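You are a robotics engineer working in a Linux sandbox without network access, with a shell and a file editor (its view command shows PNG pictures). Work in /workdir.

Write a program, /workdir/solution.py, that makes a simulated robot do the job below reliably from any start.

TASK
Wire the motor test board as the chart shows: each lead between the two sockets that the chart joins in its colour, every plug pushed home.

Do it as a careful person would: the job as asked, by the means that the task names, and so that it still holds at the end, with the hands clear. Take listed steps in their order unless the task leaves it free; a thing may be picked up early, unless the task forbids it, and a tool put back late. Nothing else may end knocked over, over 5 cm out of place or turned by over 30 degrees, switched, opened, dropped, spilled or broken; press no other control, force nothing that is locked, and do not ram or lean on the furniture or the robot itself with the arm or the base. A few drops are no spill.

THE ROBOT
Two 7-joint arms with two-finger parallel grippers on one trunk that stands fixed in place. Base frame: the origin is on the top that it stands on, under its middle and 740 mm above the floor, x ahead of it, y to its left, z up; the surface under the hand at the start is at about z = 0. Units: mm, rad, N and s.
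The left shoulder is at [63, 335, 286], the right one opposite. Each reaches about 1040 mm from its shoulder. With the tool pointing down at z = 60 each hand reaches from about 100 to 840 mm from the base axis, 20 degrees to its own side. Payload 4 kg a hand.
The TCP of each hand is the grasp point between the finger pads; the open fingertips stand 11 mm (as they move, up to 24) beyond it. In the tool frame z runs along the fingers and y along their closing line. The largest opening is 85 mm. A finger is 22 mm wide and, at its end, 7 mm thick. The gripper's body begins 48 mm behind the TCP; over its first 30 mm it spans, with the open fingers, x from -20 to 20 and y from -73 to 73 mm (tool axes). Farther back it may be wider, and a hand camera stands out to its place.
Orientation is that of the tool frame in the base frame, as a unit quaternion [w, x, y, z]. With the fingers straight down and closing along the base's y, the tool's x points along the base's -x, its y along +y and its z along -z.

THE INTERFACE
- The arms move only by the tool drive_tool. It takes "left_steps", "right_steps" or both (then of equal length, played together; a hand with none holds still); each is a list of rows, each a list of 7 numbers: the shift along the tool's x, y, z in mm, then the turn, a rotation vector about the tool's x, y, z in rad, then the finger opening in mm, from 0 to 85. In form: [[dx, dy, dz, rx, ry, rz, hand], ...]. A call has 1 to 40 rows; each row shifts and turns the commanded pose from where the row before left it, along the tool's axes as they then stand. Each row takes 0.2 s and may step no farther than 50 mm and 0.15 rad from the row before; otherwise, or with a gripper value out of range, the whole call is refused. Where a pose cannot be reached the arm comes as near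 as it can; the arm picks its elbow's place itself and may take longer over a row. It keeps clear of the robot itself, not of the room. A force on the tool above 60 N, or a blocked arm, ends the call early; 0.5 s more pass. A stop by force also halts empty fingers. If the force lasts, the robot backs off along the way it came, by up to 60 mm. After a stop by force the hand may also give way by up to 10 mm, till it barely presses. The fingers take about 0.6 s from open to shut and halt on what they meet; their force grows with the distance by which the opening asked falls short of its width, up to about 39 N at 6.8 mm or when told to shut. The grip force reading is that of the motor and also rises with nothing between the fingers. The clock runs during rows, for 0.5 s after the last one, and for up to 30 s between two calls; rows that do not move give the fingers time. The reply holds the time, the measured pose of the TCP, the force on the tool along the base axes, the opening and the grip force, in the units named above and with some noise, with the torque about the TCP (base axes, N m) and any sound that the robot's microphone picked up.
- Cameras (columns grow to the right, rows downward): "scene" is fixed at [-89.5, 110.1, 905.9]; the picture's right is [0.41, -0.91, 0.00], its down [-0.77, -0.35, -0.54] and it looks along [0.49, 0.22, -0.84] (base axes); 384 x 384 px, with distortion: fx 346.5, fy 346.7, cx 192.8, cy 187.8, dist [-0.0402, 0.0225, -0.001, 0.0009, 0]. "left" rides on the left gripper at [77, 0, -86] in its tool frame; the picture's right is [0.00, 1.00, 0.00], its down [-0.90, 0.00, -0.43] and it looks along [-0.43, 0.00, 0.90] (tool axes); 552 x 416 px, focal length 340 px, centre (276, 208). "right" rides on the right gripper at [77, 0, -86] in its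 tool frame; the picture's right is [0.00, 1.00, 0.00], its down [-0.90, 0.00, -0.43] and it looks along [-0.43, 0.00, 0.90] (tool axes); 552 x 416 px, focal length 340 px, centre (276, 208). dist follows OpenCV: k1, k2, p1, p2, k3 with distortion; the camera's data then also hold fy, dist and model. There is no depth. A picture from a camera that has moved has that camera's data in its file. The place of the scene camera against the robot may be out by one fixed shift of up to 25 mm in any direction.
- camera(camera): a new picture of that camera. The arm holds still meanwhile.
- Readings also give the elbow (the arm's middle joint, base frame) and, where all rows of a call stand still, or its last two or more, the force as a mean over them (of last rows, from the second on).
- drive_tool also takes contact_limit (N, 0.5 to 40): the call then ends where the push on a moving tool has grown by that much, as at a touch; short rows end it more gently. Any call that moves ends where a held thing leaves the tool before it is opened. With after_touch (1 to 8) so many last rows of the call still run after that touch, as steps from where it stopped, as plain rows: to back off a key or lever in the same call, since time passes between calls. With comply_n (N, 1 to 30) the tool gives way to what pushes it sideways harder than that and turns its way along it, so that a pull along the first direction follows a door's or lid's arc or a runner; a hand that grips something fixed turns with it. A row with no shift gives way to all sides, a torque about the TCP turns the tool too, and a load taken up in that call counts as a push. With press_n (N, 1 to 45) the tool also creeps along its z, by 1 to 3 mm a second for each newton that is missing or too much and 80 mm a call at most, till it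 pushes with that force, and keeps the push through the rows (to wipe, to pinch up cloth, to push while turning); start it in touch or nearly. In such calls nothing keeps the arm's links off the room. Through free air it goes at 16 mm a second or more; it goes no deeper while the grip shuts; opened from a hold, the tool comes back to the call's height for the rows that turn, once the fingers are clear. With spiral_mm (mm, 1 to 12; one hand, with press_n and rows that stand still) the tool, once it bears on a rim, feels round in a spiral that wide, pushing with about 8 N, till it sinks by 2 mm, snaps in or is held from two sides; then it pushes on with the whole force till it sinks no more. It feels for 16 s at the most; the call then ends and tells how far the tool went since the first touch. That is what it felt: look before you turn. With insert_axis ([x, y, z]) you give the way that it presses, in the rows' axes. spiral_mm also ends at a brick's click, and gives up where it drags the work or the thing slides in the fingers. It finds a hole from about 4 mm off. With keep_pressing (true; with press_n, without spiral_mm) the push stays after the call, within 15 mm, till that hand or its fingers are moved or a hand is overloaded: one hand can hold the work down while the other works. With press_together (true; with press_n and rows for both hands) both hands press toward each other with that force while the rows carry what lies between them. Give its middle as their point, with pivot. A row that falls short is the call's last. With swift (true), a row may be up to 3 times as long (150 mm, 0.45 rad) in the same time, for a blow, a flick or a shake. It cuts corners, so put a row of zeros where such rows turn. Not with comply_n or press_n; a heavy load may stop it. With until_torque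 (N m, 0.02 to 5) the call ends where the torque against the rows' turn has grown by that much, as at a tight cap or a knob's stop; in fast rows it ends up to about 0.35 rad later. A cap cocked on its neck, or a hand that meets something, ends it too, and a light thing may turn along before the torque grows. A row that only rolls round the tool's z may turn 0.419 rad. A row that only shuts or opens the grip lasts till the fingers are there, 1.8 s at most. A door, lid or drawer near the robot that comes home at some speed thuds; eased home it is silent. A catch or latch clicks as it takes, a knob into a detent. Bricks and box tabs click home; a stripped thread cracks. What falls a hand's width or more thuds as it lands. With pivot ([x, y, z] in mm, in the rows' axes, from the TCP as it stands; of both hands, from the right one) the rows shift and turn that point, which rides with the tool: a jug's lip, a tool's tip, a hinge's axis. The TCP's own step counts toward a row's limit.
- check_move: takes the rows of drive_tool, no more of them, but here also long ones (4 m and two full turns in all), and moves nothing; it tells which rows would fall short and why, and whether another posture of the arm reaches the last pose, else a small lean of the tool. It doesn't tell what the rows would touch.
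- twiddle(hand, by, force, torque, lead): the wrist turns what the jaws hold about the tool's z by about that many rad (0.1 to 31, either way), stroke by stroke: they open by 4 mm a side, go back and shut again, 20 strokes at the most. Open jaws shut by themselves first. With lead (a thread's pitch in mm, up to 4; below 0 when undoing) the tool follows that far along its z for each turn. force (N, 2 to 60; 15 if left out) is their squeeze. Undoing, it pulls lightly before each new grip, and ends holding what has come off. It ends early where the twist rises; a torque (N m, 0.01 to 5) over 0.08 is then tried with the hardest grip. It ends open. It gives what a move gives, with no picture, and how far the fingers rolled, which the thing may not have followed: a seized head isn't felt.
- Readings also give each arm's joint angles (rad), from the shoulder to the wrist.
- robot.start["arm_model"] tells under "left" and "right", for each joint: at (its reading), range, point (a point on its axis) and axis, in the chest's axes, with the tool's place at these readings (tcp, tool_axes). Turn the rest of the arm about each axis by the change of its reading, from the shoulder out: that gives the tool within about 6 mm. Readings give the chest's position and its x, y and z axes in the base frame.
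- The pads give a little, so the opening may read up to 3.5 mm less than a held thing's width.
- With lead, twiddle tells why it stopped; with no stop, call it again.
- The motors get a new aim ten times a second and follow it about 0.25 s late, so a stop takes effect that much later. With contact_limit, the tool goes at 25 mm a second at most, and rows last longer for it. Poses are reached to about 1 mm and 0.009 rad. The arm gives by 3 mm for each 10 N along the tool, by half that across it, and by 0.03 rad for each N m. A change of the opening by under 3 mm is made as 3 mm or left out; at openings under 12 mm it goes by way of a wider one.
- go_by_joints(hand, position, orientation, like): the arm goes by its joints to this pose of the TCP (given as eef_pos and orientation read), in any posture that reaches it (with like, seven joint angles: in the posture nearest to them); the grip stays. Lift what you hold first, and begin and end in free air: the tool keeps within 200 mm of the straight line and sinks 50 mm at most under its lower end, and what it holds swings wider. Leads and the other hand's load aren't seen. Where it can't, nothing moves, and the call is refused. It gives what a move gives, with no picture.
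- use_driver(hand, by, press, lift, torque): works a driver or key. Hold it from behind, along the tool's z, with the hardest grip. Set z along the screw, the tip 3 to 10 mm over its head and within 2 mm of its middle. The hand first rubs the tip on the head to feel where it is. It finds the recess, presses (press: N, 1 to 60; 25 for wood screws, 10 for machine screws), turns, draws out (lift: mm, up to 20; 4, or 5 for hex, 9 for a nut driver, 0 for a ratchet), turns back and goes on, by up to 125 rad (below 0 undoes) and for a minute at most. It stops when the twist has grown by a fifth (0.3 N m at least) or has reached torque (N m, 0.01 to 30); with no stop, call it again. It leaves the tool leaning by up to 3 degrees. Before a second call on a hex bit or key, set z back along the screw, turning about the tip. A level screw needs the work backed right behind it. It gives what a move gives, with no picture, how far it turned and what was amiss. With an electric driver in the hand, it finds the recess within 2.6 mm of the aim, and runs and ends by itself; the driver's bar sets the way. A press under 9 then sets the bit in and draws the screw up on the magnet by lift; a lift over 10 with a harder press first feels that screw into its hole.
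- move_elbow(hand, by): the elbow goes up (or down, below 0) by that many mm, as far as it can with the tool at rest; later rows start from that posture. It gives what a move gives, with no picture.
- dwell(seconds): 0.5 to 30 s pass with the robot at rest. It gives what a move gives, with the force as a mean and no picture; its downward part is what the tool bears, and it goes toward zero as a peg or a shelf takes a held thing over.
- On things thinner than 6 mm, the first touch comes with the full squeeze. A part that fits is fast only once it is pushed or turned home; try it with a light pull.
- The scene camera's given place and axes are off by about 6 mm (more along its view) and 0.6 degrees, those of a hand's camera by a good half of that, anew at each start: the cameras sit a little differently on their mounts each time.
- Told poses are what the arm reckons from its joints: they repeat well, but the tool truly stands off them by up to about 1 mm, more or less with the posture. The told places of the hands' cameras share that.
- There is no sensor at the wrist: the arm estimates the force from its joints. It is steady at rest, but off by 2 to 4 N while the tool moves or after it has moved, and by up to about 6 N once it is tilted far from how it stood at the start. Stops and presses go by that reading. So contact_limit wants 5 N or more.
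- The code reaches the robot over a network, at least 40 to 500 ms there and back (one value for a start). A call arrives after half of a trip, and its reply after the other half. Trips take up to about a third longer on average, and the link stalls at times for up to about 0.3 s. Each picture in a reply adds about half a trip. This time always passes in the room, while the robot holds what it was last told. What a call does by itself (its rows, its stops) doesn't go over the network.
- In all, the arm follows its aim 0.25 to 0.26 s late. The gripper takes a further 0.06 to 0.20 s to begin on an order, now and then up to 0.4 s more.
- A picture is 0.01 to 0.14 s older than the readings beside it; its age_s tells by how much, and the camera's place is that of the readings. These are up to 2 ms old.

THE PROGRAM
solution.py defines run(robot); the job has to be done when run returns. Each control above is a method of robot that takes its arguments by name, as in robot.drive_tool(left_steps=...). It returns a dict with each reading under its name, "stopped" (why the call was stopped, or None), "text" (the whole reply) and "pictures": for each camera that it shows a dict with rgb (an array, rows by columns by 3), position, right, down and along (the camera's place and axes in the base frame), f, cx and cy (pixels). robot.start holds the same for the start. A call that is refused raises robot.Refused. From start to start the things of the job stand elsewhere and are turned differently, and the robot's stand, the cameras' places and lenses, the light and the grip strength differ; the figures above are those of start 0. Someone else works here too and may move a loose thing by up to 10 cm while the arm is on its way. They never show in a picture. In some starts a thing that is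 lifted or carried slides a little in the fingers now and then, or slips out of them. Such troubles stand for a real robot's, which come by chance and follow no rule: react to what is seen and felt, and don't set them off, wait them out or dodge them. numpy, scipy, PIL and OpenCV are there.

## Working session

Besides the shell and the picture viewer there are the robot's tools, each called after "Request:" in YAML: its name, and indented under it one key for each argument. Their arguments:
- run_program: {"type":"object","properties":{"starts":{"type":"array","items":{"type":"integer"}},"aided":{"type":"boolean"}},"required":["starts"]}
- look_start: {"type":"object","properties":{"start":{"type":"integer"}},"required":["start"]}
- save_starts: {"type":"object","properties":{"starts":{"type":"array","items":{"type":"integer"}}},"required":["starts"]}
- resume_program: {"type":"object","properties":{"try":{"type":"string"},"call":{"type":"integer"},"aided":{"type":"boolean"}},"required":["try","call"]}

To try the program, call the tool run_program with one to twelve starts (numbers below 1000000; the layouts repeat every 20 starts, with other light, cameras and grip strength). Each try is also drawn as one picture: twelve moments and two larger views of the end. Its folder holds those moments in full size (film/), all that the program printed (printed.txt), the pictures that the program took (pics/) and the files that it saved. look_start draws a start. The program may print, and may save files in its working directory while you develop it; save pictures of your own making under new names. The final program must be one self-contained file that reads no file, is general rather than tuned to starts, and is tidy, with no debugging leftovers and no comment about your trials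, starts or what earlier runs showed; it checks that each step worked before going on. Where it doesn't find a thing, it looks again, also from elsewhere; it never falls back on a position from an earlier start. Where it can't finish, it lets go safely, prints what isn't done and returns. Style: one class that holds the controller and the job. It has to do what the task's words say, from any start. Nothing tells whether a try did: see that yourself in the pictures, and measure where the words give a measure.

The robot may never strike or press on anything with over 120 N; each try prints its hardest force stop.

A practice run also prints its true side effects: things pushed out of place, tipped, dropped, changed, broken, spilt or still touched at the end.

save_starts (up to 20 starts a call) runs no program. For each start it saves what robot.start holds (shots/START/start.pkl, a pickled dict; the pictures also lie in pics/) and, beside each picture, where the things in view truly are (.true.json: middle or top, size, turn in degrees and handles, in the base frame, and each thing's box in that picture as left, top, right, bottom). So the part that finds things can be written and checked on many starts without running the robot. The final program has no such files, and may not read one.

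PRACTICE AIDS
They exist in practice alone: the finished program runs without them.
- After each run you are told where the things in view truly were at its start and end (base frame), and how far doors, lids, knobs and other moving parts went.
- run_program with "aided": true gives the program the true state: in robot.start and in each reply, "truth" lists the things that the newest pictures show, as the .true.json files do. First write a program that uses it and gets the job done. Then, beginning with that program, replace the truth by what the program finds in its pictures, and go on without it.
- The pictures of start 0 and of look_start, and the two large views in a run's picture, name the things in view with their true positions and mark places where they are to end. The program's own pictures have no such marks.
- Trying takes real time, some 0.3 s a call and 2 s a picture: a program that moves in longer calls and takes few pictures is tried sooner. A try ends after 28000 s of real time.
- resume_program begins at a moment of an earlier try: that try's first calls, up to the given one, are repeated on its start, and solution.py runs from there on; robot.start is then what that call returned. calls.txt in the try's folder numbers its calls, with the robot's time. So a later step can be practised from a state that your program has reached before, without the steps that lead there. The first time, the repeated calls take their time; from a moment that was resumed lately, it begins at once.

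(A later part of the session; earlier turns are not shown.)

```bash
cd /workdir/dev && cat src/25_plug.py src/30_arm.py
```

```text
# Places (along a plug's pin, across it) on its body and collar, and beside the one with the given number.
ON_PLUG = np.array([*itertools.product((-10, -3.5, 3.5, 10), (-3, 3)), (-18, 0)])
BY_PLUG = np.array([*itertools.product((-10, -3.5, 3.5, 10), (-11.5, 11.5)), (-22, -8), (-22, 8), (21, -4.5), (21, 4.5), (21, 0)])
BY_WHICH = [*range(8), 0, 1, 6, 7, 6]


def plug_scores(views, colour, middles, pins):
    """How well plugs with these middles and pin directions match each view; nan outside it.
    A plug has its lead's colour, is even along its length and stands out from all round it."""
    scores = []
    for view in views:
        across = unit(np.cross(pins, middles - view.position))
        middle = project(view, middles)
        steps = np.stack([project(view, middles + way) - middle for way in (pins, across)], 1)
        on, by = (middle[:, None] + pattern @ steps for pattern in (ON_PLUG, BY_PLUG))
        inside, outside = (sample(shaded(view), pixels) for pixels in (on, by))
        uneven = length(inside[:, 2:8] - inside[:, :6]).mean(1, keepdims=True)
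        contrast = length(inside[:, BY_WHICH] - outside)
        contrast = contrast / (contrast + 2 * uneven + 0.6)
        own, others = (sample(coloured(view, colour), pixels) for pixels in (on, by))
        contrast *= 1 - (0.15 if "white" in colour else 0.6) * others
        if colour != "white":
            contrast = np.maximum(contrast, 0.85 * (own[:, BY_WHICH] - others))
        score = (contrast.mean(1) + contrast[:, :8].min(1) / 3 + contrast[:, 10:].min(1) / 3) * own.mean(1) / 1.4
        scores.append(np.where(in_sight(view, middles), score, np.nan))
    return np.array(scores)


def in_sight(view, points):
    """Whether points lie in the picture, and not where the open fingers show in it."""
    pixels = project(view, points)
    aside, below = np.abs(pixels[..., 0] - view.centre[0]), pixels[..., 1] - view.centre[1]
    return in_picture(view, pixels, 10) & ((below < 45) | (aside < 100))


def agreed(scores):
    """The views' mean score, lowered by their worst one and where few of them see the place."""
    count = np.isfinite(scores).sum(0)
    worst = np.nan_to_num(scores, nan=1.0).min(0)
    return (np.nansum(scores, 0) + worst * (count > 0)) / (count + 1 + 0.3 * (count < len(scores)))


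def find_plugs(views, colour, places, pins, most=2, least=0.3):
    """The best plugs of a colour among these places and pin directions, as (score, middle, pin)."""
    hits = agreed(np.array([np.where(in_sight(view, places), sample(coloured(view, colour), project(view, places)), np.nan)
                            for view in views]))
    places = places[hits > 0.25]
    for some, kept in ((pins[::3], 2500), (pins, 0)):
        if not len(places):
            return []
        scores = np.array([agreed(plug_scores(views, colour, places, np.broadcast_to(pin, places.shape))) for pin in some])
        if kept:
            places = places[np.argsort(-scores.max(0))[:kept]]
    pins, scores = pins[scores.argmax(0)], scores.max(0)
    found = []
    while len(found) < most and scores.max() > least:
        best = scores.argmax()
        found.append((scores[best], places[best], pins[best]))
        scores[length(places - places[best]) < 26] = 0
    return found


def plug_outline(eye):
    """Points on the edges of a plug as seen from eye (in its frame): place, way outwards, and
    whether the plug's colour ends there."""
    points, ways, ends = [], [], []
    for along, (a, b) in enumerate(((1, 2), (0, 2), (0, 1))):
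        for signs in itertools.product((-1, 1), repeat=2):
            corner = np.zeros(3)
            corner[[a, b]] = signs * (BODY_HALF[[a, b]] - BEVEL)
            facing = signs * unit(eye - corner)[[a, b]]
            inner = facing.min() > 0.3
            if facing.max() > 0 and (inner or facing.min() < 0):
                way = unit(np.cross(np.eye(3)[along], eye - corner))
                way *= np.sign(way @ corner)
                edge = corner + 0.75 * BEVEL * (unit(np.sign(corner)) if inner else way)
                for share in np.linspace(-0.75, 0.75, 7 if along == 2 else 4):
                    points.append(edge + np.eye(3)[along] * BODY_HALF[along] * share)
                    ways.append(way)
                    ends.append(not inner)
    across = unit(np.cross(UP, eye))
    onward = np.cross(unit(eye), across)
    for along, way in [*itertools.product((21, 23, 25), (across, -across))] + [(PIN_TIP - PIN_RADIUS, onward)] * 2:
        points.append(UP * along + way * PIN_RADIUS)
        ways.append(way)
        ends.append(False)
    for along, way in itertools.product((-19.5, -21), (across, -across)):
        points.append(UP * along + way * COLLAR_RADIUS)
        ways.append(way)
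        ends.append(False)
    return np.array(points), np.array(ways), np.array(ends)


def plug_edges(view, colour, plug, reach):
    """The outline's points, their image normals, the edges found near them and how clear those are."""
    points, ways, ends = plug_outline((view.position - plug[:3, 3]) @ plug[:3, :3])
    pixels = project(view, placed(plug, points))
    normals = project(view, placed(plug, points + ways)) - pixels
    scale, normals = length(normals).mean(), unit(normals)
    offsets = np.arange(-16, 16.1, 0.5)
    lines = pixels[:, None] + normals[:, None] * offsets[:, None]
    shades = sample(cv2.GaussianBlur(view.rgb, (0, 0), 0.6), lines)
    own = sample(coloured(view, colour), lines)
    change = length(np.roll(shades, 1, 1) - np.roll(shades, -1, 1))
    border = np.where(ends[:, None], 0.1 + np.maximum(np.roll(own, 4, 1) - np.roll(own, -4, 1), 0), 0.5)
    window = np.where(ends, reach, min(reach, 1.0))[:, None] * scale + 0.5
    strength = (change / np.sqrt(4 * shades.mean(-1) + 40) * border
                * np.exp(-(offsets / window) ** 2 / 2) * (np.abs(offsets) < 14))
    shift = offsets[strength.argmax(1)]
    for _ in range(3):
        near = change ** 2 * np.exp(-(offsets - shift[:, None]) ** 2 / 2) + 1e-9
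        shift = near @ offsets / near.sum(1)
    clear = np.tanh(strength.max(1) / 0.5) * np.where(ends, 1.0, 0.5) * in_picture(view, pixels, 4)
    return points, normals, pixels + normals * shift[:, None], clear


def fit_plug(views, colour, plug, leeway, expected=None):
    """Fit a plug's pose to its edges in the views. It is held to the expected pose (else the
    first) by leeway: mm along and rad about that pose's own axes. Gives the pose and its support."""
    expected = plug if expected is None else expected
    back = np.linalg.inv(expected) @ plug
    state = np.concatenate([back[:3, 3], turn_of(back[:3, :3])])
    nudges = np.vstack([np.zeros(6), np.eye(6) * 1e-3])
    for reach in (2.5, 2.0, 1.4, 1.0, 0.7, 0.7):
        poses = expected @ posed(turned((state + nudges)[:, 3:]), (state + nudges)[:, :3])
        edges = [plug_edges(view, colour, poses[0], reach) for view in views]
        misses = np.concatenate([dot(project(view, placed(poses, points)) - found, normals)
                                 for view, (points, normals, found, _) in zip(views, edges)], 1)
        clear = np.concatenate([edge[3] for edge in edges])
        slopes, step = (misses[1:] - misses[0]).T / 1e-3, np.zeros(6)
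        for _ in range(3):
            weights = clear / (1 + ((misses[0] + slopes @ step) / reach) ** 2)
            step = -np.linalg.solve((slopes.T * weights) @ slopes + np.diag(np.power(leeway, -2.0)),
                                    (slopes.T * weights) @ misses[0] + state * np.power(leeway, -2.0))
        state += step
    support = weights.sum() / sum(len(edge[3]) for edge in edges)
    return expected @ posed(turned(state[3:]), state[:3]), support


def lying_plugs(views, colour, board, low, high, bearings=around(32)):
    """The plugs of a colour that lie between two corners (board frame), on the table or the board."""
    x, y, z = combinations(np.arange(low[0], high[0], 2.5), np.arange(low[1], high[1], 2.5), [8.0, BOARD_TOP + 8])
    places = np.column_stack([x, y, z])
    raised = np.all(np.abs(places[:, :2]) < BOARD_HALF + 3, 1)
    free = box_gaps(places, np.concatenate([BOARD_BOXES[1:], BENCH_BOXES[1:]])) > 2
    places = on_board(board, places[free & (raised == (z > BOARD_TOP))])
    if colour == "white":
        colour = "lying white"
        for view in views:
            view.maps[colour] = np.where(board_mask(view, board), coloured(view, "pure white"), coloured(view, "white"))
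    plugs = []
    for score, middle, pin in find_plugs(views, colour, places, heading(bearings), most=5, least=0.45):
        seeing = [view for view in views if in_sight(view, middle)]
        plug, support = fit_plug(seeing, colour, posed(frame(pin, UP), middle - 2 * UP), [2, 4, 4, 0.3, 0.04, 0.03])
        plugs.append(SimpleNamespace(pose=plug, merit=score + support + 0.4 * cable_behind(seeing, colour, plug)))
    return [plug for plug in plugs if plug.merit > 1.2]


def cable_behind(views, colour, plug):
    """How clearly (0 to 1) the views show a cable leaving the back of a plug."""
    bends = np.array([0, *(np.multiply.outer([0.15, 0.3], np.exp(1j * around(8)))).ravel()])
    along = np.arange(4, 25, 4)
    sideways = np.outer(bends, along)
    points = placed(plug, np.stack([sideways.real, sideways.imag, 0 * sideways.real - 22 - along], -1))
    scores = []
    for view in views:
        across = 4.5 * unit(np.cross(plug[:3, 2], plug[:3, 3] - view.position))
        middle, *flanks = (sample(shaded(view), project(view, points + side * across)) for side in (0, -1, 1))
        contrast = np.minimum(*(length(middle - flank) for flank in flanks))
        scores.append(np.tanh(contrast) * sample(coloured(view, colour), project(view, points)))
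    return np.mean(scores, (0, 2)).max()


def hanging_plug(views, colour, centre):
    """The pose of the plug that hangs near this place; None if none is seen."""
    span = np.arange(-45, 46, 3)
    places = centre + np.column_stack(combinations(span, span, np.arange(-24, 43, 3)))
    tilt, way = combinations(np.radians([15, 32]), around(10))
    pins = np.vstack([-UP, heading(way) * np.sin(tilt)[:, None] - UP * np.cos(tilt)[:, None]])
    best, found = 1.15, None
    for score, middle, pin in find_plugs(views, colour, places, pins, most=5, least=0.4):
        for plug in posed(frame(pin, heading(np.radians([0, 30, 60]))), middle):
            plug, support = fit_plug(views, colour, plug, [5, 5, 5, 0.25, 0.25, 0.3])
            merit = score + 1.5 * support + cable_behind(views, colour, plug) / 2 - length(middle - centre) / 200
            if merit > best:
                best, found = merit, plug
    return found


def standing_plug(views, colour, socket, azimuths=np.radians(np.arange(0, 90, 6))):
    """Which way the plug in a socket faces, and how far it is from home."""
    heights, options = np.arange(-1, 16, 0.25), []
    for azimuth in azimuths:
        plugs = posed(frame(-UP, heading(azimuth)), socket + np.outer(BODY_HALF[2] + heights, UP))
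        sides, levels = np.zeros((2, len(heights)))
        for view in (view for view in views if in_sight(view, socket + np.outer([0, 32], UP)).all()):
            points, ways, ends = plug_outline((view.position - plugs[0, :3, 3]) @ plugs[0, :3, :3])
            inner, outer, far = (project(view, placed(plugs, points + side * ways)) for side in (-0.8, 0.8, 1.8))
            steps = length(sample(shaded(view), inner) - sample(shaded(view), outer))
            own, beyond = (sample(coloured(view, colour), pixels) for pixels in (inner, far))
            if colour == "white":
                weights = own * (1 - np.max([sample(coloured(view, other), pixels)
                                             for other in set(HUES) - {"brown"} for pixels in (inner, outer)], 0))
            else:
                weights = np.where(ends, np.maximum(own - beyond, 0) + 0.1, 0.3 * own)
            scores = weights * steps / (steps + 3) * (points[:, 2] <= BODY_HALF[2]) / len(points)
            sides += scores.sum(1)
            levels += scores @ (np.abs(ways[:, 2]) + 0.1) * (1 - heights / 60)
        options.append((levels.max() + sides[levels.argmax()], azimuth, heights[levels.argmax()]))
    return max(options)[1:]


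def occupied(views, colour, socket):
    """How much more clearly (-1 to 1) the views show a plug of this colour on a socket than the socket's face."""
    ring, beside = socket + np.multiply.outer([5, 11], heading(around(12)))
    body = socket + np.outer(np.arange(6, 25, 3), UP)
    views = [view for view in views if in_sight(view, socket)]
    plug = sum(sample(coloured(view, colour), project(view, body)).mean() for view in views) / (len(views) + 1)
    return plug - max([socket_face(view, ring, beside).mean() for view in views], default=0)


def cable_points(views, colours, board):
    """Places over the board where all views see a lead of one of these colours."""
    places = on_board(board, np.column_stack(combinations(np.arange(-130, 81, 2.5), np.arange(-150, 151, 2.5),
                                                          np.arange(BOARD_TOP + 2, 165, 2.5))))
    found = [np.zeros((0, 3))]
    for colour in colours:
        own = places
        for view in views:
            own = own[sample(coloured(view, colour), project(view, own)) > 0.4]
        found.append(own)
    return np.unique(np.round(np.concatenate(found) / 6), axis=0) * 6


def clutter(views, colour, plug):
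    """The share of the ground on and beside a lying plug that other leads take up."""
    y, z = combinations(np.arange(-22, 23, 2), np.arange(-14, 15, 2))
    shares = [1.0]
    for view in (view for view in views if in_sight(view, plug[:3, 3])):
        pixels = project(view, placed(plug, np.column_stack([0 * y, y, z])))
        likes = {other: sample(coloured(view, other), pixels) for other in COLOURS}
        own, shades = likes.pop(colour), sample(shaded(view), pixels)
        unlike = length(shades - np.median(shades[np.abs(y) > 10], 0)) > 1.5
        shares.append(np.mean(unlike & (own < 0.5) & (np.max(list(likes.values()), 0) > 0.5)))
    return min(shares)


def posture(shoulder, poses):
    """The arm with its elbow up at these tool poses; ease is below 0 where it is cramped or short."""
    along = poses[..., :3, 2]
    wrist = poses[..., :3, 3] - WRIST * along
    reach, swing = length(wrist - shoulder), bearing(wrist - shoulder)
    span = np.clip(reach, 150, UPPER_ARM + FOREARM - 1)
    rise = (np.arcsin((wrist - shoulder)[..., 2] / reach)
            + np.arccos((UPPER_ARM ** 2 + span ** 2 - FOREARM ** 2) / (2 * UPPER_ARM * span)))
    upper = heading(swing) * np.cos(rise)[..., None] + UP * np.sin(rise)[..., None]
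    elbow = shoulder + UPPER_ARM * upper
    fore = unit(wrist - elbow)
    hinge, bend, side = np.cross(UP, heading(swing)), unit(np.cross(fore, along)), -poses[..., :3, 1]
    twist = np.arctan2(dot(np.cross(hinge, bend), fore), dot(hinge, bend))
    flex = np.arccos(np.clip(dot(fore, along), -1, 1))
    roll = np.arctan2(dot(np.cross(bend, side), along), dot(bend, side))
    joints = np.stack([-swing, np.pi / 2 - rise, 0 * rise, np.arccos(dot(upper, fore)), twist, flex, roll], -1)
    ease = np.min([(reach - 275) / 300, (722 - reach) / 300, flex - 0.3, 1.92 - flex,
                   2.97 - np.abs(roll), 2.3 - np.abs(twist)], 0)
    return SimpleNamespace(joints=joints, elbow=elbow, wrist=wrist, swing=swing, roll=roll, ease=ease)


def tool_poses(shoulder, joints):
    """The tool poses of an arm whose joints (a row for each pose) stand as posture gives them."""
    upper = Rotation.from_euler("ZY", joints[:, :2] * [-1, 1]).as_matrix()
    fore = upper @ turned(np.outer(joints[:, 3], [0, 1, 0]))
    tool = fore @ Rotation.from_euler("ZYZ", joints[:, 4:] + [0, 0, np.pi]).as_matrix()
    return posed(tool, shoulder + UPPER_ARM * upper[..., 2] + FOREARM * fore[..., 2] + WRIST * tool[..., 2])


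def arm_balls(shoulder, poses):
    """Middles and radii of balls that fill the hand and its arm."""
    arm = posture(shoulder, poses)
    share = np.arange(6)[:, None] / 6
    links = [a[..., None, :] * (1 - share) + b[..., None, :] * share
             for a, b in ((arm.wrist, arm.elbow), (arm.elbow, shoulder))]
    return (np.concatenate([placed(poses, HAND_BALLS[:, :3])] + links, -2),
            np.concatenate([HAND_BALLS[:, 3], np.full(12, 50.0)]))


def finger_points(opening):
    """Points on the outsides of the fingers, in the tool frame."""
    corners = FINGER_CORNERS + np.outer(np.interp(FINGER_CORNERS[:, 2], [-70, -30], [0.1, 0.5]), [0, opening, 0])
    return np.concatenate([corners * [x, y, 1] for x in (-1, 0, 1) for y in (-1, 1)])


def box_gaps(points, boxes):
    """Each point's distance from the nearest box; below 0 inside one."""
    gaps = []
    for some in np.array_split(points.reshape(-1, 1, 3), points.size // 3000 + 1):
        beyond = np.maximum(boxes[:, 0] - some, some - boxes[:, 1])
        gaps.append((length(np.maximum(beyond, 0)) + np.minimum(beyond.max(-1), 0)).min(-1))
    return np.concatenate(gaps).reshape(points.shape[:-1])


def ball_gaps(one, other):
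    """The least gap between two sets of balls, each given as middles and radii."""
    squares = -2 * one[0] @ np.swapaxes(other[0], -1, -2)
    squares += dot(one[0], one[0])[..., :, None] + 1e-3
    squares += dot(other[0], other[0])[..., None, :]
    return (np.sqrt(squares) - (one[1][:, None] + other[1])).min((-1, -2))


def yaw_between(shoulder, start, goal):
    """The turn about the vertical from start to goal that keeps the last joint off its stop."""
    first, last = posture(shoulder, start), posture(shoulder, goal)
    rough = last.swing - last.roll - first.swing + first.roll
    return rough + wrap(azimuth_of(goal) - azimuth_of(start) - rough)


def yaw_tied(start, goal, pivots):
    """The turn about the vertical that keeps the back of the hand, and its cable, towards a pivot."""
    first, last = bearing(start[..., :3, 3] - pivots[0]), bearing(goal[..., :3, 3] - pivots[1])
    return wrap(last - first) + wrap(azimuth_of(goal) - last) - wrap(azimuth_of(start) - first)


def between(start, goal, yaw, shares, pivots=None):
    """Poses on the way from start to goal: straight, or swung round a pivot (its first and last place)."""
    azimuth = azimuth_of(start)
    first, last = yawed(-azimuth) @ start[:3, :3], yawed(-azimuth - yaw) @ goal[:3, :3]
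    axes = yawed(azimuth + yaw * shares) @ first @ turned(np.outer(shares, turn_of(first.T @ last)))
    a, b = start[:3, 3], goal[:3, 3]
    if pivots is None:
        return posed(axes, a + np.outer(shares, b - a))
    a, b = a - pivots[0], b - pivots[1]
    swing = wrap(bearing(b) - bearing(a))
    spokes = (yawed(swing * shares) @ (a + np.outer(shares, yawed(-swing) @ b - a))[..., None])[..., 0]
    return posed(axes, pivots[0] + np.outer(shares, pivots[1] - pivots[0]) + spokes)


def rows_along(poses, opening):
    """The rows of drive_tool that lead through these poses from the first on."""
    steps = np.linalg.inv(poses[:-1]) @ poses[1:]
    return np.column_stack([steps[:, :3, 3], turn_of(steps[:, :3, :3]), np.full(len(steps), opening)])


def paced(path, step, gentle=False):
    """Each hand's poses of path(shares of the way), as close together as rows have to be."""
    count = 1
    while True:
        shares = np.linspace(0, 1, count + 1)
        ways = path((1 - np.cos(np.pi * shares)) / 2 if gentle else shares)
        rows = np.concatenate([rows_along(way, 0) for way in ways.values()])
        excess = max(length(rows[:, :3]).max() / step, length(rows[:, 3:6]).max() / 0.145)
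        if excess <= 1:
            return ways
        count = max(count + 1, int(count * excess))


def joined(legs):
    """The hands' ways along these legs, one after the other."""
    return {hand: np.concatenate([legs[0][hand][:1]] + [leg[hand][1:] for leg in legs]) for hand in legs[0]}


def stacked(*groups):
    """One row of poses for each hand, from groups that hold one pose or several a hand."""
    return {hand: np.concatenate([np.reshape(group[hand], (-1, 4, 4)) for group in groups]) for hand in groups[0]}


def chosen(poses, which):
    return {hand: own[which] for hand, own in poses.items()}


def raised(poses, by):
    return {hand: shifted(own, np.multiply.outer(by, UP)) for hand, own in poses.items()}


def viewing_poses(target, distance, sight):
    """Tool poses whose camera sees the target from about this direction, and how far off it each is."""
    off, way, roll = combinations(np.radians([0, 12, 24, 36, 48]), around(8), around(16))
    basis = frame(sight, np.array([0.6, 0.8, 0.0]))
    sights = (heading(way) * np.sin(off)[:, None] + UP * np.cos(off)[:, None]) @ basis.T
    axes = frame(sights, heading(roll) @ basis.T) @ frame(unit(CAMERA_AXES @ [0, -0.15, 1]), np.eye(3)[0]).T
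    return posed(axes, target - distance * sights, CAMERA_AT), off


def station(centre, azimuth, turn, lean, out, up):
    side = azimuth + np.radians(turn)
    return posed(leaning(side, np.radians(lean)), centre + heading(side) * out + UP * up)


def abreast(centre, azimuth):
    """Both hands' poses across a place, with the left one towards azimuth."""
    return {hand: station(centre, azimuth + np.pi * (hand == "right"), *ABREAST) for hand in HANDS}


def lead_under(poses, hold):
    """Points along a lead that hangs from a hand at these poses, with its plug held like this."""
    tops = poses[..., :3, 3] - 55 * np.sign(hold[0, 2]) * poses[..., :3, 0]
    return tops[..., None, :] - np.outer(np.linspace(40, 235, 6), UP)


def backed(poses, by):
    """These tool poses, drawn back along the fingers."""
    return shifted(poses, -by * poses[..., :3, 2])


def above(poses):
    """These poses, and those on the way up from them."""
    return np.array([shifted(poses, height * UP) for height in (0, 150, 260)])


def holding(slant, middle):
    """A plug's poses in the tool frame, with its pin slanted from the fingers towards the camera."""
    return posed(turned(np.multiply.outer(slant, [0, 1, 0])), middle)


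def flat_holds():
    """The ways to hold a plug that lies flat, with the fingertips just off the ground, and what each costs.
    The hand may lean along the plug or across it; with its camera over the cable it can only lay the lead elsewhere."""
    along, across, flip = combinations(np.radians([0, -18, 15, -30]), np.radians([0, -12, 12]), [0, np.pi])
    axes = Rotation.from_euler("ZYX", np.column_stack([flip, np.pi / 2 + along, 0 * flip])).as_matrix() @ yawed(across)
    up, forward = axes[:, :, 0], 6 * np.sign(along) * np.cos(flip)
    clearance = np.where(along + across, 2.2, 4.0)
    depth = ((finger_points(22) @ up.T).min(0) + BODY_HALF[0] - clearance - forward * up[:, 0]) / up[:, 2]
    return posed(axes, np.column_stack([forward, 0 * depth, depth])), 3 * np.abs(along) + 12 * np.abs(across) + 3 * flip


def slant_of(hold):
    return np.arctan2(hold[0, 2], hold[2, 2])


def insertable(hold):
    """Whether a plug held like this sits firmly and can go home before the fingers meet the board."""
    across, _, along = (FINGERTIP - hold[:3, 3]) @ hold[:3, :3]
    return abs(slant_of(hold) - SLANT) < 0.28 and 2 < along < BODY_HALF[2] - 1.2 and 2 < across < 17


def snagging(cables, tips):
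    """How far pins with their tips at these places reach below the cables beside them."""
    near = length(tips[..., None, :2] - cables[:, :2]) < 13
    return np.max(near * (cables[:, 2] + 5 - tips[..., None, 2]), -1, initial=0)


def crushing(cables, poses):
    """How far the parts of a hand that comes down to these poses press the cables down, as a cost.
    The fingers count double, as cables catch in their links."""
    beside = cables[:, None] - placed(poses, HAND_BALLS[:8, :3])[..., None, :, :]
    under = length(beside[..., :2]) < HAND_BALLS[:8, 3]
    return np.max(under * (beside[..., 2] + HAND_BALLS[:8, 3] / 2), -2, initial=0) @ [2, 2, 2, 2, 2, 1, 1, 1] / 80


def arch(one, other):
    """Points where the cable between two sockets may be expected: upright, or flopped to either side."""
    along, flop = combinations(np.linspace(0, np.pi, 25), [-0.5, 0, 0.5])
    up = np.outer(np.cos(flop), UP) + np.outer(np.sin(flop), np.cross(UP, unit(other - one)))
    return one + 36 * UP + np.outer(np.sin(along / 2) ** 2, other - one) + 70 * np.sin(along)[:, None] * up


def crowded(gaps, need, want):
    """A cost for clearances: 0 from the wanted one on, 100 or more below the needed one."""
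    return np.maximum(1 - gaps / want, 0) + 100 * ((gaps < need) + np.maximum(need - gaps, 0) / want)
```

```bash
cd /workdir/dev && cat src/80_class.py
```

```text
class Wiring:
    """The robot's controller, and the job of wiring the board."""

    def __init__(self, robot):
        self.robot = robot
        self.now = robot.start
        chest, axes = np.array(self.now["chest position"]), np.array(self.now["chest axes"])
        self.shoulder = {h: chest + np.array(self.now["arm_model"][h]["point"][1]) @ axes for h in HANDS}
        self.opening = {hand: 85.0 for hand in HANDS}
        self.camera_error = {hand: np.zeros(6) for hand in HANDS}
        self.white = {hand: np.ones(3) for hand in HANDS}
        self.board = None       # x, y and yaw
        self.chart = {}         # colour: its two sockets
        self.places = {}        # hand: the places where it could take a hanging plug
        self.plan = None        # how the lead in work is passed between the hands and plugged in
        self.overview = []      # the latest views of the table
        self.colour = None      # the lead in work
        self.held = {}          # hand: the pose of its plug in the tool frame
        self.plugged = set()    # sockets that have their plug
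        self.home = set()       # those of them whose plug is home
        self.standing = {}      # socket: its plug's azimuth and how far it is from home, when last seen
        self.inspected = True   # whether the board was looked over since anything on it may have changed
        self.snapped = False    # whether the plug in work was heard to snap home, and not to come out again
        self.cables = np.zeros((0, 3))      # points on the plugged leads
        self.shunned = []       # places from which the hand could not take a plug of the lead in work
        self.mended = []        # sockets whose plug needed mending, once for each time

    # Readings

    def pose(self, hand):
        w, x, y, z = self.now[f"{hand}_orientation"]
        return posed(Rotation.from_quat([x, y, z, w]).as_matrix(), np.array(self.now[f"{hand}_eef_pos"], float))

    def poses(self, hands=HANDS):
        return {hand: self.pose(hand) for hand in hands}

    def roll(self, hand):
        return self.now[f"{hand}_joint angles"][6] * JOINT_SIGNS[hand][6]

    def width(self, hand):
        return self.now[f"{hand}_gripper_width"]

    def listen(self):
        for sound in re.findall("snap|pop", " ".join(re.findall("heard: .*", self.now["text"]))):
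            self.snapped = sound == "snap"

    def picture(self, hand):
        picture = self.robot.camera(camera=hand)["pictures"][hand]
        view = corrected(view_of(picture, hand), self.camera_error[hand])
        view.white = self.white[hand]
        return view

    def socket(self, name):
        return on_board(self.board, [*SOCKETS[name], BOARD_TOP])

    def dangling(self, hand):
        """Whether a lead hangs free from this hand."""
        return list(self.held) == [hand] and not self.plugged & set(self.chart[self.colour])

    # Planning

    def boxes(self):
        """All that stands on and round the board, as boxes in its frame."""
        plugs = [[[x - half, y - half, 0], [x + half, y + half, BOARD_TOP + height]]
                 for x, y in map(SOCKETS.get, self.plugged) for half, height in ((7, 28), (3, 40))]
        return np.concatenate([BOARD_BOXES, BENCH_BOXES, np.reshape(plugs, (-1, 2, 3))])

    def room(self, hand, poses, opening, floor=-1.0):
        """How far the hand and its arm are, at each pose, from the things that rise above a floor."""
        middles, radii = arm_balls(self.shoulder[hand], poses)
        robot = (length(middles[..., :2]) - radii - 60).min(-1)
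        for shoulder in self.shoulder.values():
            beside = middles[..., :len(HAND_BALLS), :] - shoulder
            beside[..., 2] = np.maximum(beside[..., 2], 0)
            robot = np.minimum(robot, (length(beside) - HAND_BALLS[:, 3] - 65).min(-1))
        if self.board is None:
            return robot
        boxes = self.boxes()
        boxes = boxes[boxes[:, 1, 2] > floor]
        bulk = box_gaps(to_board(self.board, middles), boxes) - radii
        fingers = box_gaps(to_board(self.board, placed(poses, finger_points(opening))), boxes)
        return np.minimum(robot, np.minimum(bulk.min(-1), fingers.min(-1)))

    def apart(self, poses):
        """How far the two arms are from each other at these poses (one or many a hand)."""
        return ball_gaps(*(arm_balls(self.shoulder[hand], poses[hand]) for hand in HANDS))

    def winding(self, poses):
        """The direction from the right hand to the left one (0 if that is to the left), and a number that pairs
        of poses share if the hands can carry a lead from one to the other with no wrist meeting its stop."""
        direction = wrap(bearing(poses["left"][..., :3, 3] - poses["right"][..., :3, 3]) - np.pi / 2)
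        number = 0
        for hand, outwards in zip(HANDS, (direction + np.pi / 2, direction - np.pi / 2)):
            arm = posture(self.shoulder[hand], poses[hand])
            azimuth = outwards + wrap(azimuth_of(poses[hand]) - outwards)
            number = 10 * number + np.round((azimuth - arm.swing + arm.roll) / (2 * np.pi))
        return direction, number

    def awkward(self, hand, poses, opening, need=10.0, want=30.0, floor=-1.0):
        """A cost for each pose: 0 if easy and roomy, 100 or more if not to be used."""
        return (crowded(posture(self.shoulder[hand], poses).ease, 0, 0.25)
                + crowded(self.room(hand, poses, opening, floor), need, want))

    def hindrance(self, poses, others=None):
        """A cost for passing through each of these poses of one hand or both."""
        both = {**(others or self.poses()), **poses}
        costs = crowded(self.apart(both), 4, 30)
        for hand, own in poses.items():
            costs = costs + self.awkward(hand, own, 12 if len(poses) == 2 or others else self.opening[hand], 2, 30)
            if self.board is not None:
                lowest = lead_under(own, self.held[hand])[..., -1, :] if self.dangling(hand) else own[..., :3, 3] - 40 * UP
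                leads = [[[*-BOARD_HALF, 0], [*BOARD_HALF, 140 if self.plugged else 90]]]
                gaps = box_gaps(to_board(self.board, lowest), np.concatenate([leads, BENCH_BOXES]))
                costs += 2 * crowded(gaps, -np.inf, 30)
        for hand in filter(self.dangling, () if others else HANDS):
            lead = lead_under(both[hand], self.held[hand]), np.full(6, 20)
            costs += 3 * crowded(ball_gaps(lead, arm_balls(self.shoulder[OTHER[hand]], both[OTHER[hand]])), -np.inf, 20)
        return costs

    def ways(self, goals, starts=None, step=40.0, gentle=False, pivot=None):
        """Each hand's poses, row by row, from where it is (or from starts) to its goal. One hand goes
        straight or round a pivot; two swing round their middle, so that a lead between them stays slack."""
        starts = starts or self.poses(goals)
        if len(goals) == 2:
            pivots = [np.mean([end[h][:3, 3] for h in HANDS], 0) for end in (starts, goals)]
            yaws = {h: yaw_tied(starts[h], goals[h], pivots) for h in goals}
        elif pivot is None:
            pivots, yaws = None, {h: wrap(azimuth_of(goals[h]) - azimuth_of(starts[h])) for h in goals}
        else:
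            pivots, yaws = [pivot] * 2, {h: yaw_between(self.shoulder[h], starts[h], goals[h]) for h in goals}
        return paced(lambda shares: {h: between(starts[h], goals[h], yaws[h], shares, pivots) for h in goals}, step, gentle)

    def ways_through(self, stops, **options):
        """The hands' ways through these stops (each a pose for every hand)."""
        return joined([self.ways(goals, starts, **options) for starts, goals in zip(stops, stops[1:])])

    def route(self, stops, leg, others=None):
        """The best ways from the first of these stops to the second by any of the others, with leg(i, j)
        as the ways from one to another; None if there are none. Legs are tried as they seem of use."""
        spans = []
        for hand, poses in stops.items():
            places, rolls = poses[:, :3, 3], posture(self.shoulder[hand], poses).roll
            spans += [length(places[:, None] - places) / 40, np.abs(rolls[:, None] - rolls) / 0.145]
        own = self.hindrance(stops, others)
        costs = 3 + np.max(spans, 0) * (1 + np.minimum(own[:, None], own).clip(0, 6))
        legs, best, least = {}, None, 1e4
        for _ in range(150 * (own[1] < 100)):
            totals, before = dijkstra(costs, indices=0, return_predecessors=True)
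            if totals[1] > 0.8 * least:
                break
            chain = [1]
            while chain[0]:
                chain.insert(0, before[chain[0]])
            pairs = list(zip(chain, chain[1:]))
            for pair in set(pairs) - set(legs):
                legs[pair] = leg(*pair)
                met = self.hindrance(legs[pair], others)
                met[np.logical_and.accumulate((met >= 100) & (met < met[0] + 10))] = 6
                costs[pair] = 3 + np.sum(1 + 2 * met[1:]) + 1e4 * (met.max() >= 100)
            if sum(costs[pair] for pair in pairs) < least:
                best, least = pairs, sum(costs[pair] for pair in pairs)
        return best and joined([legs[pair] for pair in best])

    def route_alone(self, hand, goal, starts=None):
        """The best way for one hand to a far pose, over or round whatever is between."""
        shoulder, ends = self.shoulder[hand], np.array([(starts or self.poses())[hand], goal])
        swing, radius, height, roll = combinations(np.radians(np.arange(-100, 101, 20)), [330, 430, 530], [250, 350, 450],
                                                   np.linspace(*posture(shoulder, ends).roll, 2))
        upright = posed(leaning(azimuth_of(ends)), ends[:, :3, 3])
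        vias = np.concatenate([backed(ends, 50), backed(ends, 110)]
                              + [shifted(poses, UP * by) for poses in (ends, upright) for by in (40, 100, 180, 260)]
                              + [posed(leaning(swing - roll), shoulder * [1, 1, 0] + heading(swing) * radius[:, None] + np.outer(height, UP))])
        stops = np.concatenate([ends, vias[self.hindrance({hand: vias}, starts) < 100]])
        joints = posture(shoulder, stops).joints
        if not starts:
            joints[0, 6] = self.roll(hand) + wrap(joints[0, 6] - self.roll(hand))
        return self.route({hand: stops}, lambda i, j: paced(
            lambda shares: {hand: tool_poses(shoulder, joints[i] + np.outer(shares, joints[j] - joints[i]))},
            40, self.dangling(hand)), starts)

    def route_together(self, starts, goals):
        """The best ways for both hands to far poses, with a lead between them."""
        x, y, z, azimuth = combinations(np.arange(-160, 161, 80), np.arange(-320, 321, 80), [130, 210], around(18))
        vias = abreast(on_board(self.board, np.column_stack([x, y, z])), azimuth)
        vias = stacked(*(raised(end, [50, 110, 170]) for end in (starts, goals)), vias)
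        vias = chosen(vias, self.winding(vias)[1] == self.winding(starts)[1])
        stops = stacked(starts, goals, chosen(vias, self.hindrance(vias) < 100))
        return self.route(stops, lambda i, j: self.ways(chosen(stops, j), chosen(stops, i), step=30))

    def resting_pose(self, hand, *others):
        """The cost of the hand's best pose high up and clear of these poses of the other one, and that pose."""
        swing, radius, height, twist = combinations(np.radians(np.arange(-90, 91, 15)), [340, 400], [70, 160], [-1.6, 0, 1.6])
        places = self.shoulder[hand] + heading(swing) * radius[:, None] + np.outer(height, UP)
        poses = posed(leaning(swing + twist), places)
        gaps = self.apart({hand: poses[:, None], OTHER[hand]: np.array(others)}).min(1)
        costs = (self.awkward(hand, poses, 85, 20, 60) + 3 * crowded(gaps, 35, 200) + np.abs(twist) / 20
                 + np.maximum(600 - length(places[:, :2] - self.board[:2]), 0) / 300
                 + length(places - self.pose(hand)[:3, 3]) / 2000)
        return costs.min(), poses[costs.argmin()]

    # Moving

    def drive(self, ways, **options):
        """Lead the hands along their ways; tells why the move was stopped, or None."""
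        rows = {hand: rows_along(way, self.opening[hand]) for hand, way in ways.items()}
        for first in range(0, min(map(len, rows.values())), 40):
            self.now = self.robot.drive_tool(
                **{f"{hand}_steps": steps[first:first + 40].tolist() for hand, steps in rows.items()}, **options)
            self.listen()
            if any(self.width(hand) < 8 for hand in self.held):
                raise Trouble("a plug has slipped from the fingers")
            if self.now["stopped"]:
                return self.now["stopped"]
        return None

    def arrived(self, hand, goal):
        miss = np.linalg.inv(goal) @ self.pose(hand)
        return length(miss[:3, 3]) < 4 and length(turn_of(miss[:3, :3])) < 0.04

    def follow(self, ways):
        """Lead the hands along their ways, and see that they get to the end."""
        goals = {hand: way[-1] for hand, way in ways.items()}
        for _ in range(2):
            stopped = self.drive(ways)
            if stopped:
                raise Trouble(f"a move was stopped: {stopped}")
            if all(self.arrived(hand, goal) for hand, goal in goals.items()):
                return
            self.raise_elbows(goals)
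            ways = self.ways(goals)
        raise Trouble("a hand fell short of its pose")

    def move(self, hand, goal, **options):
        self.follow(self.ways({hand: goal}, **options))

    def raise_elbows(self, hands):
        for hand in hands:
            sag = posture(self.shoulder[hand], self.pose(hand)).elbow[2] - self.now[f"{hand}_elbow"][2]
            if sag > 25:
                self.now = self.robot.move_elbow(hand=hand, by=float(min(sag, 400)))

    def travel(self, hand, goal):
        """Take one hand to a far pose, and see that its elbow is up there."""
        other = OTHER[hand]
        if not self.arrived(hand, goal):
            if other not in self.held and self.board is not None and self.apart({hand: goal, other: self.pose(other)}) < 30:
                self.rest(other, goal)
            ways = self.route_alone(hand, goal)
            if not ways:
                raise Trouble(f"no free way for the {hand} hand")
            if stopped := self.drive(ways):
                raise Trouble(f"a move was stopped: {stopped}")
        self.raise_elbows([hand])
        arm = posture(self.shoulder[hand], goal)
        if length(self.now[f"{hand}_elbow"] - arm.elbow) > 120 or not self.arrived(hand, goal):
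            self.settle(hand, goal)

    def carry(self, goals):
        """Take both hands, with the lead between them, to far poses."""
        if not all(self.arrived(hand, goal) for hand, goal in goals.items()):
            ways = self.route_together(self.poses(), goals)
            if not ways:
                raise Trouble(f"no free way for the {self.colour} lead")
            self.follow(ways)

    def settle(self, hand, goal):
        """Go by the joints to a pose nearby, into the posture with the elbow up."""
        x, y, z, w = Rotation.from_matrix(goal[:3, :3]).as_quat()
        like = posture(self.shoulder[hand], goal).joints * JOINT_SIGNS[hand]
        try:
            self.now = self.robot.go_by_joints(hand=hand, position=goal[:3, 3].tolist(),
                                               orientation=[w, x, y, z], like=like.tolist())
        except self.robot.Refused:
            pass
        if not self.arrived(hand, goal):
            raise Trouble(f"the {hand} hand cannot reach its pose")

    def grip(self, hand, opening):
        self.opening[hand] = float(opening)
        if opening > 0:
            self.held.pop(hand, None)
        self.now = self.robot.drive_tool(**{f"{hand}_steps": [[0, 0, 0, 0, 0, 0, self.opening[hand]]]})
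        self.listen()

    def press(self, hand, force, **options):
        """Push straight down with this force."""
        down = -self.pose(hand)[2, :3]
        self.drive({hand: np.array([self.pose(hand)] * 7)}, press_n=force, insert_axis=down.tolist(), **options)

    def rest(self, hand, *coming):
        """Take the hand out of the way of the other one, and of the poses that it is going to."""
        cost, pose = self.resting_pose(hand, self.pose(OTHER[hand]), *coming)
        if cost >= 100:
            raise Trouble(f"no room for the {hand} hand")
        self.travel(hand, pose)

    def look(self, target, distance, sight=-UP, hands=HANDS, roll=None, hiding=None):
        """A picture of the target from about this direction, by the hand that has it easiest;
        roll is wanted of its last joint, and hiding(camera places) is a cost for what is in the way."""
        poses, off = viewing_poses(target, distance, unit(sight))
        common = 2 * off + 100 * (poses[:, 2, 2] > -0.45) + (hiding(placed(poses, CAMERA_AT[None])) if hiding else 0)
        options = []
        for hand in hands:
            rolls = posture(self.shoulder[hand], poses).roll
            costs = (common + self.awkward(hand, poses, 85, 20, 60) + length(poses[:, :3, 3] - self.pose(hand)[:3, 3]) / 1500
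                     + (np.abs(rolls - self.roll(hand)) / 8 if roll is None else np.abs(rolls - roll)))
            options.append((costs.min(), hand, poses[costs.argmin()]))
        cost, hand, pose = min(options, key=lambda option: option[0])
        if cost >= 100:
            raise Trouble("no pose to look from")
        if self.board is not None:
            self.rest(OTHER[hand], pose)
        self.opening[hand] = 85.0
        self.travel(hand, pose)
        return self.picture(hand)

    # The board and the chart

    def find_board(self):
        """Find the board, and learn from its sockets how each hand's camera truly sits."""
        middle = sum(self.pose(hand)[:3, 3] for hand in HANDS) / 2 * [1, 1, 0]
        elsewhere = (self.look(middle + shift, 450, hands=[hand]) for shift, hand in (
            ([-130, 0, 0], HANDS[int(middle[1] < 0)]), ([-100, 220, 0], "left"), ([-100, -220, 0], "right"),
            ([60, 120, 0], "left"), ([60, -120, 0], "right")))
        first = (view_of(self.robot.start["pictures"][hand], hand) for hand in HANDS)
        for view in itertools.chain(first, elsewhere):
            board, count = match_board(socket_spots(view))
            if count >= 9:
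                self.board = board
                break
        else:
            raise Trouble("the board is not to be seen")
        target = on_board(self.board, [-15, 0, BOARD_TOP])
        views = {}
        for hand in HANDS:
            rolls = np.array([2.3, 0.8, -0.8, -2.3]) * (1 if self.roll(hand) > 0 else -1)
            views[hand] = [self.look(target, distance, hands=[hand], roll=roll)
                           for roll, distance in zip(rolls, (330, 220, 330, 220))]
        self.board, self.camera_error = fit_board(views["left"] + views["right"], self.board)
        self.white = {hand: board_white(views[hand], self.board) for hand in HANDS}

    def read_chart(self):
        for distance, aside, down in ((420, 0, 0.75), (380, 0.3, 0.6), (380, -0.3, 0.6), (340, 0, 0.5)):
            sight = yawed(self.board[2]) @ [1, aside, -down]
            self.chart = chart_pairs(self.look(on_board(self.board, [290, 0, 130]), distance, sight), self.board)
            if self.chart:
                return
        raise Trouble("the chart cannot be read")
```

```bash
cd /workdir/dev && cat src/85_pick.py
```

```text
    # Picking a lead up

    def best_pick(self, plugs, views, hands):
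        """The best of the ways to take one of these lying plugs from above: cost, hand, tool pose and plug."""
        holds, hold_costs = flat_holds()
        options = [(40, None, None, None)]
        for plug, hand in itertools.product(plugs, hands):
            middle = plug.pose[:3, 3]
            poses = posed(frame(plug.pose[:3, 2] * [1, 1, 0], UP), middle) @ np.linalg.inv(holds)
            floor = BOARD_TOP if middle[2] > BOARD_TOP else 0
            costs = (self.awkward(hand, poses, 22, 1, 20, floor) + self.awkward(hand, shifted(poses, 45 * UP), 30, 3, 10)
                     + self.awkward(hand, shifted(poses, 150 * UP), 85, 3) + hold_costs
                     + 40 * clutter(views, self.colour, plug.pose) + 30 * max(1.6 - plug.merit, 0)
                     + 3 * sum(np.sum(length(poses[:, :3, 3] - place) < [[4], [30]], 0) for place in self.shunned))
            pose = poses[costs.argmin()]
            options.append((costs.min() + self.resting_pose(OTHER[hand], *above(pose))[0] / 3, hand, pose, plug.pose))
        return min(options, key=lambda option: option[0])

    def plug_near(self, views, plug, reach, turn):
        """The lying plug of the lead in work that these views show near where it was seen, turned this much at most."""
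        middle = to_board(self.board, plug[:3, 3])[:2]
        plugs = lying_plugs(views, self.colour, self.board, middle - reach, middle + reach,
                            bearing(plug[:3, 2]) + np.arange(-turn, turn, 0.19))
        if not plugs:
            raise Trouble(f"the {self.colour} plug is not where it was seen")
        return max(plugs, key=lambda seen: seen.merit - length(seen.pose[:3, 3] - plug[:3, 3]) / 400)

    def survey(self):
        """Find the best way to take the lead in work: in the latest views of the table, else in new ones."""
        for spots in ((), *SURVEYS):
            if spots:
                self.overview = [self.look(on_board(self.board, [x, y, 0]), 420) for x, y in spots]
            if self.overview:
                plugs = lying_plugs(self.overview, self.colour, self.board, (-380, -520), (330, 520))
                _, hand, pose, plug = self.best_pick(plugs, self.overview, HANDS)
                if hand:
                    return hand, pose, plug
        raise Trouble(f"no {self.colour} plug is seen within reach")

    def pick(self):
        """Take the lead by a plug from above, and lift it till it hangs."""
        hand, pose, plug = self.survey()
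        try:
            plug = self.pinch(hand, pose, plug)
        except Trouble:
            self.shunned.append(pose[:3, 3])
            raise
        self.lift(hand, plug)

    def pinch(self, hand, pose, plug):
        """Come down on a lying plug, looking again on the way, and grip it; gives its pose."""
        self.rest(OTHER[hand], *above(pose))
        for height, opening, reach, turn in ((150, 85.0, 110, np.pi), (45, 30.0, 20, 0.38)):
            self.opening[hand] = opening
            self.travel(hand, shifted(pose, UP * height))
            views = [self.picture(hand)]
            _, _, pose, plug = self.best_pick([self.plug_near(views, plug, reach, turn)], views, [hand])
            if pose is None:
                raise Trouble(f"the {self.colour} plug cannot be reached")
        self.travel(hand, shifted(pose, UP * 45))
        self.opening[hand] = 22.0
        self.move(hand, shifted(pose, UP * 20), step=8)
        blocked = self.drive(self.ways({hand: pose}, step=4), contact_limit=9)
        if not blocked or self.pose(hand)[2, 3] < pose[2, 3] + 2:
            self.grip(hand, 0)
        if not 10 < self.width(hand) < 14:
            self.grip(hand, 22)
            raise Trouble(f"the fingers missed the {self.colour} plug")
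        self.held[hand] = np.linalg.inv(pose) @ plug
        return plug

    def lift(self, hand, plug):
        """Lift a plug, if possible towards its lead's middle, till the lead hangs."""
        self.move(hand, shifted(self.pose(hand), 60 * UP), step=25, gentle=True)
        back, height, turn = combinations([100, 50, 0, -50], [290, 260], [0, -0.5, 0.5])
        tops = posed(leaning(azimuth_of(self.pose(hand)) + turn), plug[:3, 3] - np.outer(back, plug[:3, 2]) + np.outer(height, UP))
        options = [self.ways({hand: top}, step=25, gentle=True) for top in tops]
        costs = [self.awkward(hand, ways[hand][3:], 12).max() for ways in options] - (back + height) / 100 + np.abs(turn)
        if costs.min() < 90:
            self.follow(options[costs.argmin()])

    def lay_down(self, hand):
        """Lay the lead that hangs from the hand on the table, where its plug can be taken again with ease."""
        x, y, way = combinations(np.arange(-200, 201, 40), [-300, -250, -200, 200, 250, 300], [0, np.pi])
        plugs = posed(frame(heading(self.board[2] + way), UP), on_board(self.board, np.column_stack([x, y, 0 * x + 6])))
        holds, _ = flat_holds()
        lows = shifted(plugs, 24 * UP) @ np.linalg.inv(holds[int(self.held[hand][0, 2] < 0)])
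        highs = shifted(lows, 230 * UP - 170 * plugs[:, :3, 2])
        retakes = plugs @ np.linalg.inv(holds[0])
        costs = (self.awkward(hand, lows, 30) + self.awkward(hand, highs, 30) + self.awkward(hand, shifted(lows, 100 * UP), 30)
                 + np.min([self.awkward(taker, retakes, 22, 1, 60, 0) + self.awkward(taker, shifted(retakes, 150 * UP), 85)
                           for taker in HANDS], 0) + length(highs[:, :3, 3] - self.pose(hand)[:3, 3]) / 400)
        if self.overview:
            costs += [20 * clutter(self.overview, self.colour, plug) for plug in plugs]
        self.rest(OTHER[hand], highs[costs.argmin()], lows[costs.argmin()])
        self.travel(hand, highs[costs.argmin()])
        self.move(hand, lows[costs.argmin()], step=15)

    # Passing it between the hands

    def hanging_places(self, taker):
        """For each side from which this hand may come, the roomiest place for it to watch and take a hanging plug."""
        x, y, z, azimuth = combinations(np.arange(-200, 201, 40), np.arange(-360, 361, 40), [130, 170, 210], around(24))
        centres = on_board(self.board, np.column_stack([x, y, z]))
        ground = to_board(self.board, centres - np.multiply.outer([0, 1.3, 2], heading(azimuth) * z[:, None]))
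        gaps = box_gaps(ground * [1, 1, 0], np.concatenate([BOARD_BOXES, BENCH_BOXES[1:]]))
        costs = np.hypot(x, y) / 500 + crowded(gaps, -np.inf, 70).sum(0) / 2 + 100 * ((gaps[0] < 70) & (z < 200))

        def poses(hand, stand):
            return station(centres[costs < 100], azimuth[costs < 100] + np.pi * (hand != taker), *stand)

        holder, takes, holds = OTHER[taker], (*REACH_IN, *WATCH, LET_GO, ABREAST), (HOLD_FLAT, HOLD_UPRIGHT, ABREAST)
        for hand, stand in [*itertools.product([taker], takes), *itertools.product([holder], holds), (taker, HOLD_UPRIGHT), (holder, LET_GO)]:
            costs[costs < 100] += self.awkward(hand, poses(hand, stand), 85, 15, 50)
        for pair in [*itertools.product(takes[:-1], [HOLD_UPRIGHT]), (ABREAST, ABREAST)]:
            costs[costs < 100] += crowded(self.apart({taker: poses(taker, pair[0]), holder: poses(holder, pair[1])}), 5, 30)
        best = costs.reshape(-1, 24).argmin(0) * 24 + np.arange(24)
        return SimpleNamespace(centres=centres[best], azimuths=azimuth[best], costs=costs[best],
                               abreast=abreast(centres[best], azimuth[best] + np.pi * (taker == "right")))

    def stand(self, hand, stand, taker):
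        centre, azimuth = self.plan.hang[taker]
        return station(centre, azimuth + np.pi * (hand != taker), *stand)

    def stands(self, stand, taker):
        return {hand: self.stand(hand, stand, taker) for hand in HANDS}

    def watch(self, hand):
        """Look at the hanging plug from two sides in turn till it is still; gives its pose and the last views."""
        views, last = [], None
        for stand in WATCH * 7:
            self.travel(hand, self.stand(hand, stand, hand))
            views = [*views[-1:], self.picture(hand)]
            plug = hanging_plug(views, self.colour, self.plan.hang[hand][0]) if len(views) == 2 else None
            if plug is not None and last is not None and length(plug[:3, 3] - last[:3, 3]) < 2:
                return plug, views
            last = plug
        raise Trouble(f"no {self.colour} plug is seen to hang still")

    def reach_for(self, hand, plug, bulge):
        """The best tool pose for taking a hanging plug pin down, whose cable bulges this far towards the hand."""
        turn, slant, roll = combinations(np.radians(np.arange(-60, 61, 5)), SLANT + np.radians([0, 2, 4, 6, 8]),
                                         np.radians([0, -14, 14]))
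        azimuth = self.plan.hang[hand][1]
        faces = posed(frame(plug[:3, 2], heading(azimuth + turn)), plug[:3, 3])
        poses = faces @ posed(turned(np.outer(roll, [1, 0, 0])), 0) @ np.linalg.inv(holding(slant, GRIP_POINT))
        askew = np.abs(wrap(4 * bearing(faces[:, :3, 0] @ plug[:3, :3]))) / 4
        cable = plug[:3, 3] + bulge * heading(azimuth) + np.outer(np.arange(90, 140, 4), UP)
        brushing = np.maximum(2 - box_gaps(placed(np.linalg.inv(poses), cable), HAND_BACK).min(1), 0)
        gaps = self.apart({hand: poses, OTHER[hand]: self.pose(OTHER[hand])})
        costs = (self.awkward(hand, poses, 85) + self.awkward(hand, backed(poses, 30), 85) + crowded(gaps, 5, 20)
                 + 8 * askew ** 2 + np.abs(turn) + 7 * (slant - SLANT) + 5 * np.abs(roll) + brushing / 3)
        if costs.min() >= 100:
            raise Trouble(f"the hanging {self.colour} plug cannot be reached")
        return poses[costs.argmin()]

    def close_in(self, hand, bulge):
        """Bring the open fingers round the hanging plug without pushing it away; gives its pose."""
        for extra in (0, 8, 16):
            plug, views = self.watch(hand)
            self.move(hand, backed(self.reach_for(hand, plug, bulge + extra), 30), step=25)
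            plug, _ = fit_plug([*views, self.picture(hand)], self.colour, plug, [3, 3, 3, 0.15, 0.15, 0.2])
            self.move(hand, self.reach_for(hand, plug, bulge + extra), step=10)
            seen, _ = fit_plug([self.picture(hand)], self.colour, plug, [3, 3, 3, 0.03, 0.03, 0.1])
            if length(seen[:3, 3] - plug[:3, 3]) < 6:
                return seen
        raise Trouble(f"the hanging {self.colour} plug swings away")

    def take(self, hand):
        """Take the plug that hangs from the other hand, pin down."""
        holder = OTHER[hand]
        self.opening[hand] = 85.0
        flat = slant_of(self.held[holder]) > 1
        self.travel(holder, self.stand(holder, HOLD_FLAT if flat else HOLD_UPRIGHT, hand))
        plug = self.close_in(hand, 0 if flat else 10)
        self.grip(hand, 0)
        if not 10 < self.width(hand) < 13.5:
            self.grip(hand, 85)
            raise Trouble(f"the fingers missed the hanging {self.colour} plug")
        hold = np.linalg.inv(self.pose(hand)) @ plug
        self.held[hand] = holding(slant_of(hold), hold[:3, 3] * [1, 0, 1])
        self.check_hold(hand, self.picture(hand))
        self.follow(self.ways(self.stands(ABREAST, hand), step=25))

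    def check_hold(self, hand, view):
        """See how the plug sits in the fingers now."""
        expected = self.pose(hand) @ self.held[hand]
        plug, _ = fit_plug([view], self.colour, expected, [2, 0.7, 2, 0.02, 0.03, 0.02])
        self.held[hand] = np.linalg.inv(self.pose(hand)) @ plug

    def hand_over(self, hand):
        """Let this hand's plug go, so that it hangs from the other hand."""
        taker = hand if self.winding(self.stands(ABREAST, hand))[1] == self.winding(self.poses())[1] else OTHER[hand]
        self.carry(self.stands(ABREAST, taker))
        self.follow(self.ways({hand: self.stand(hand, LET_GO, taker),
                               OTHER[hand]: self.stand(OTHER[hand], HOLD_UPRIGHT, taker)}, step=25))
        self.grip(hand, 85)
        self.move(hand, backed(self.pose(hand), 50), step=15)
```

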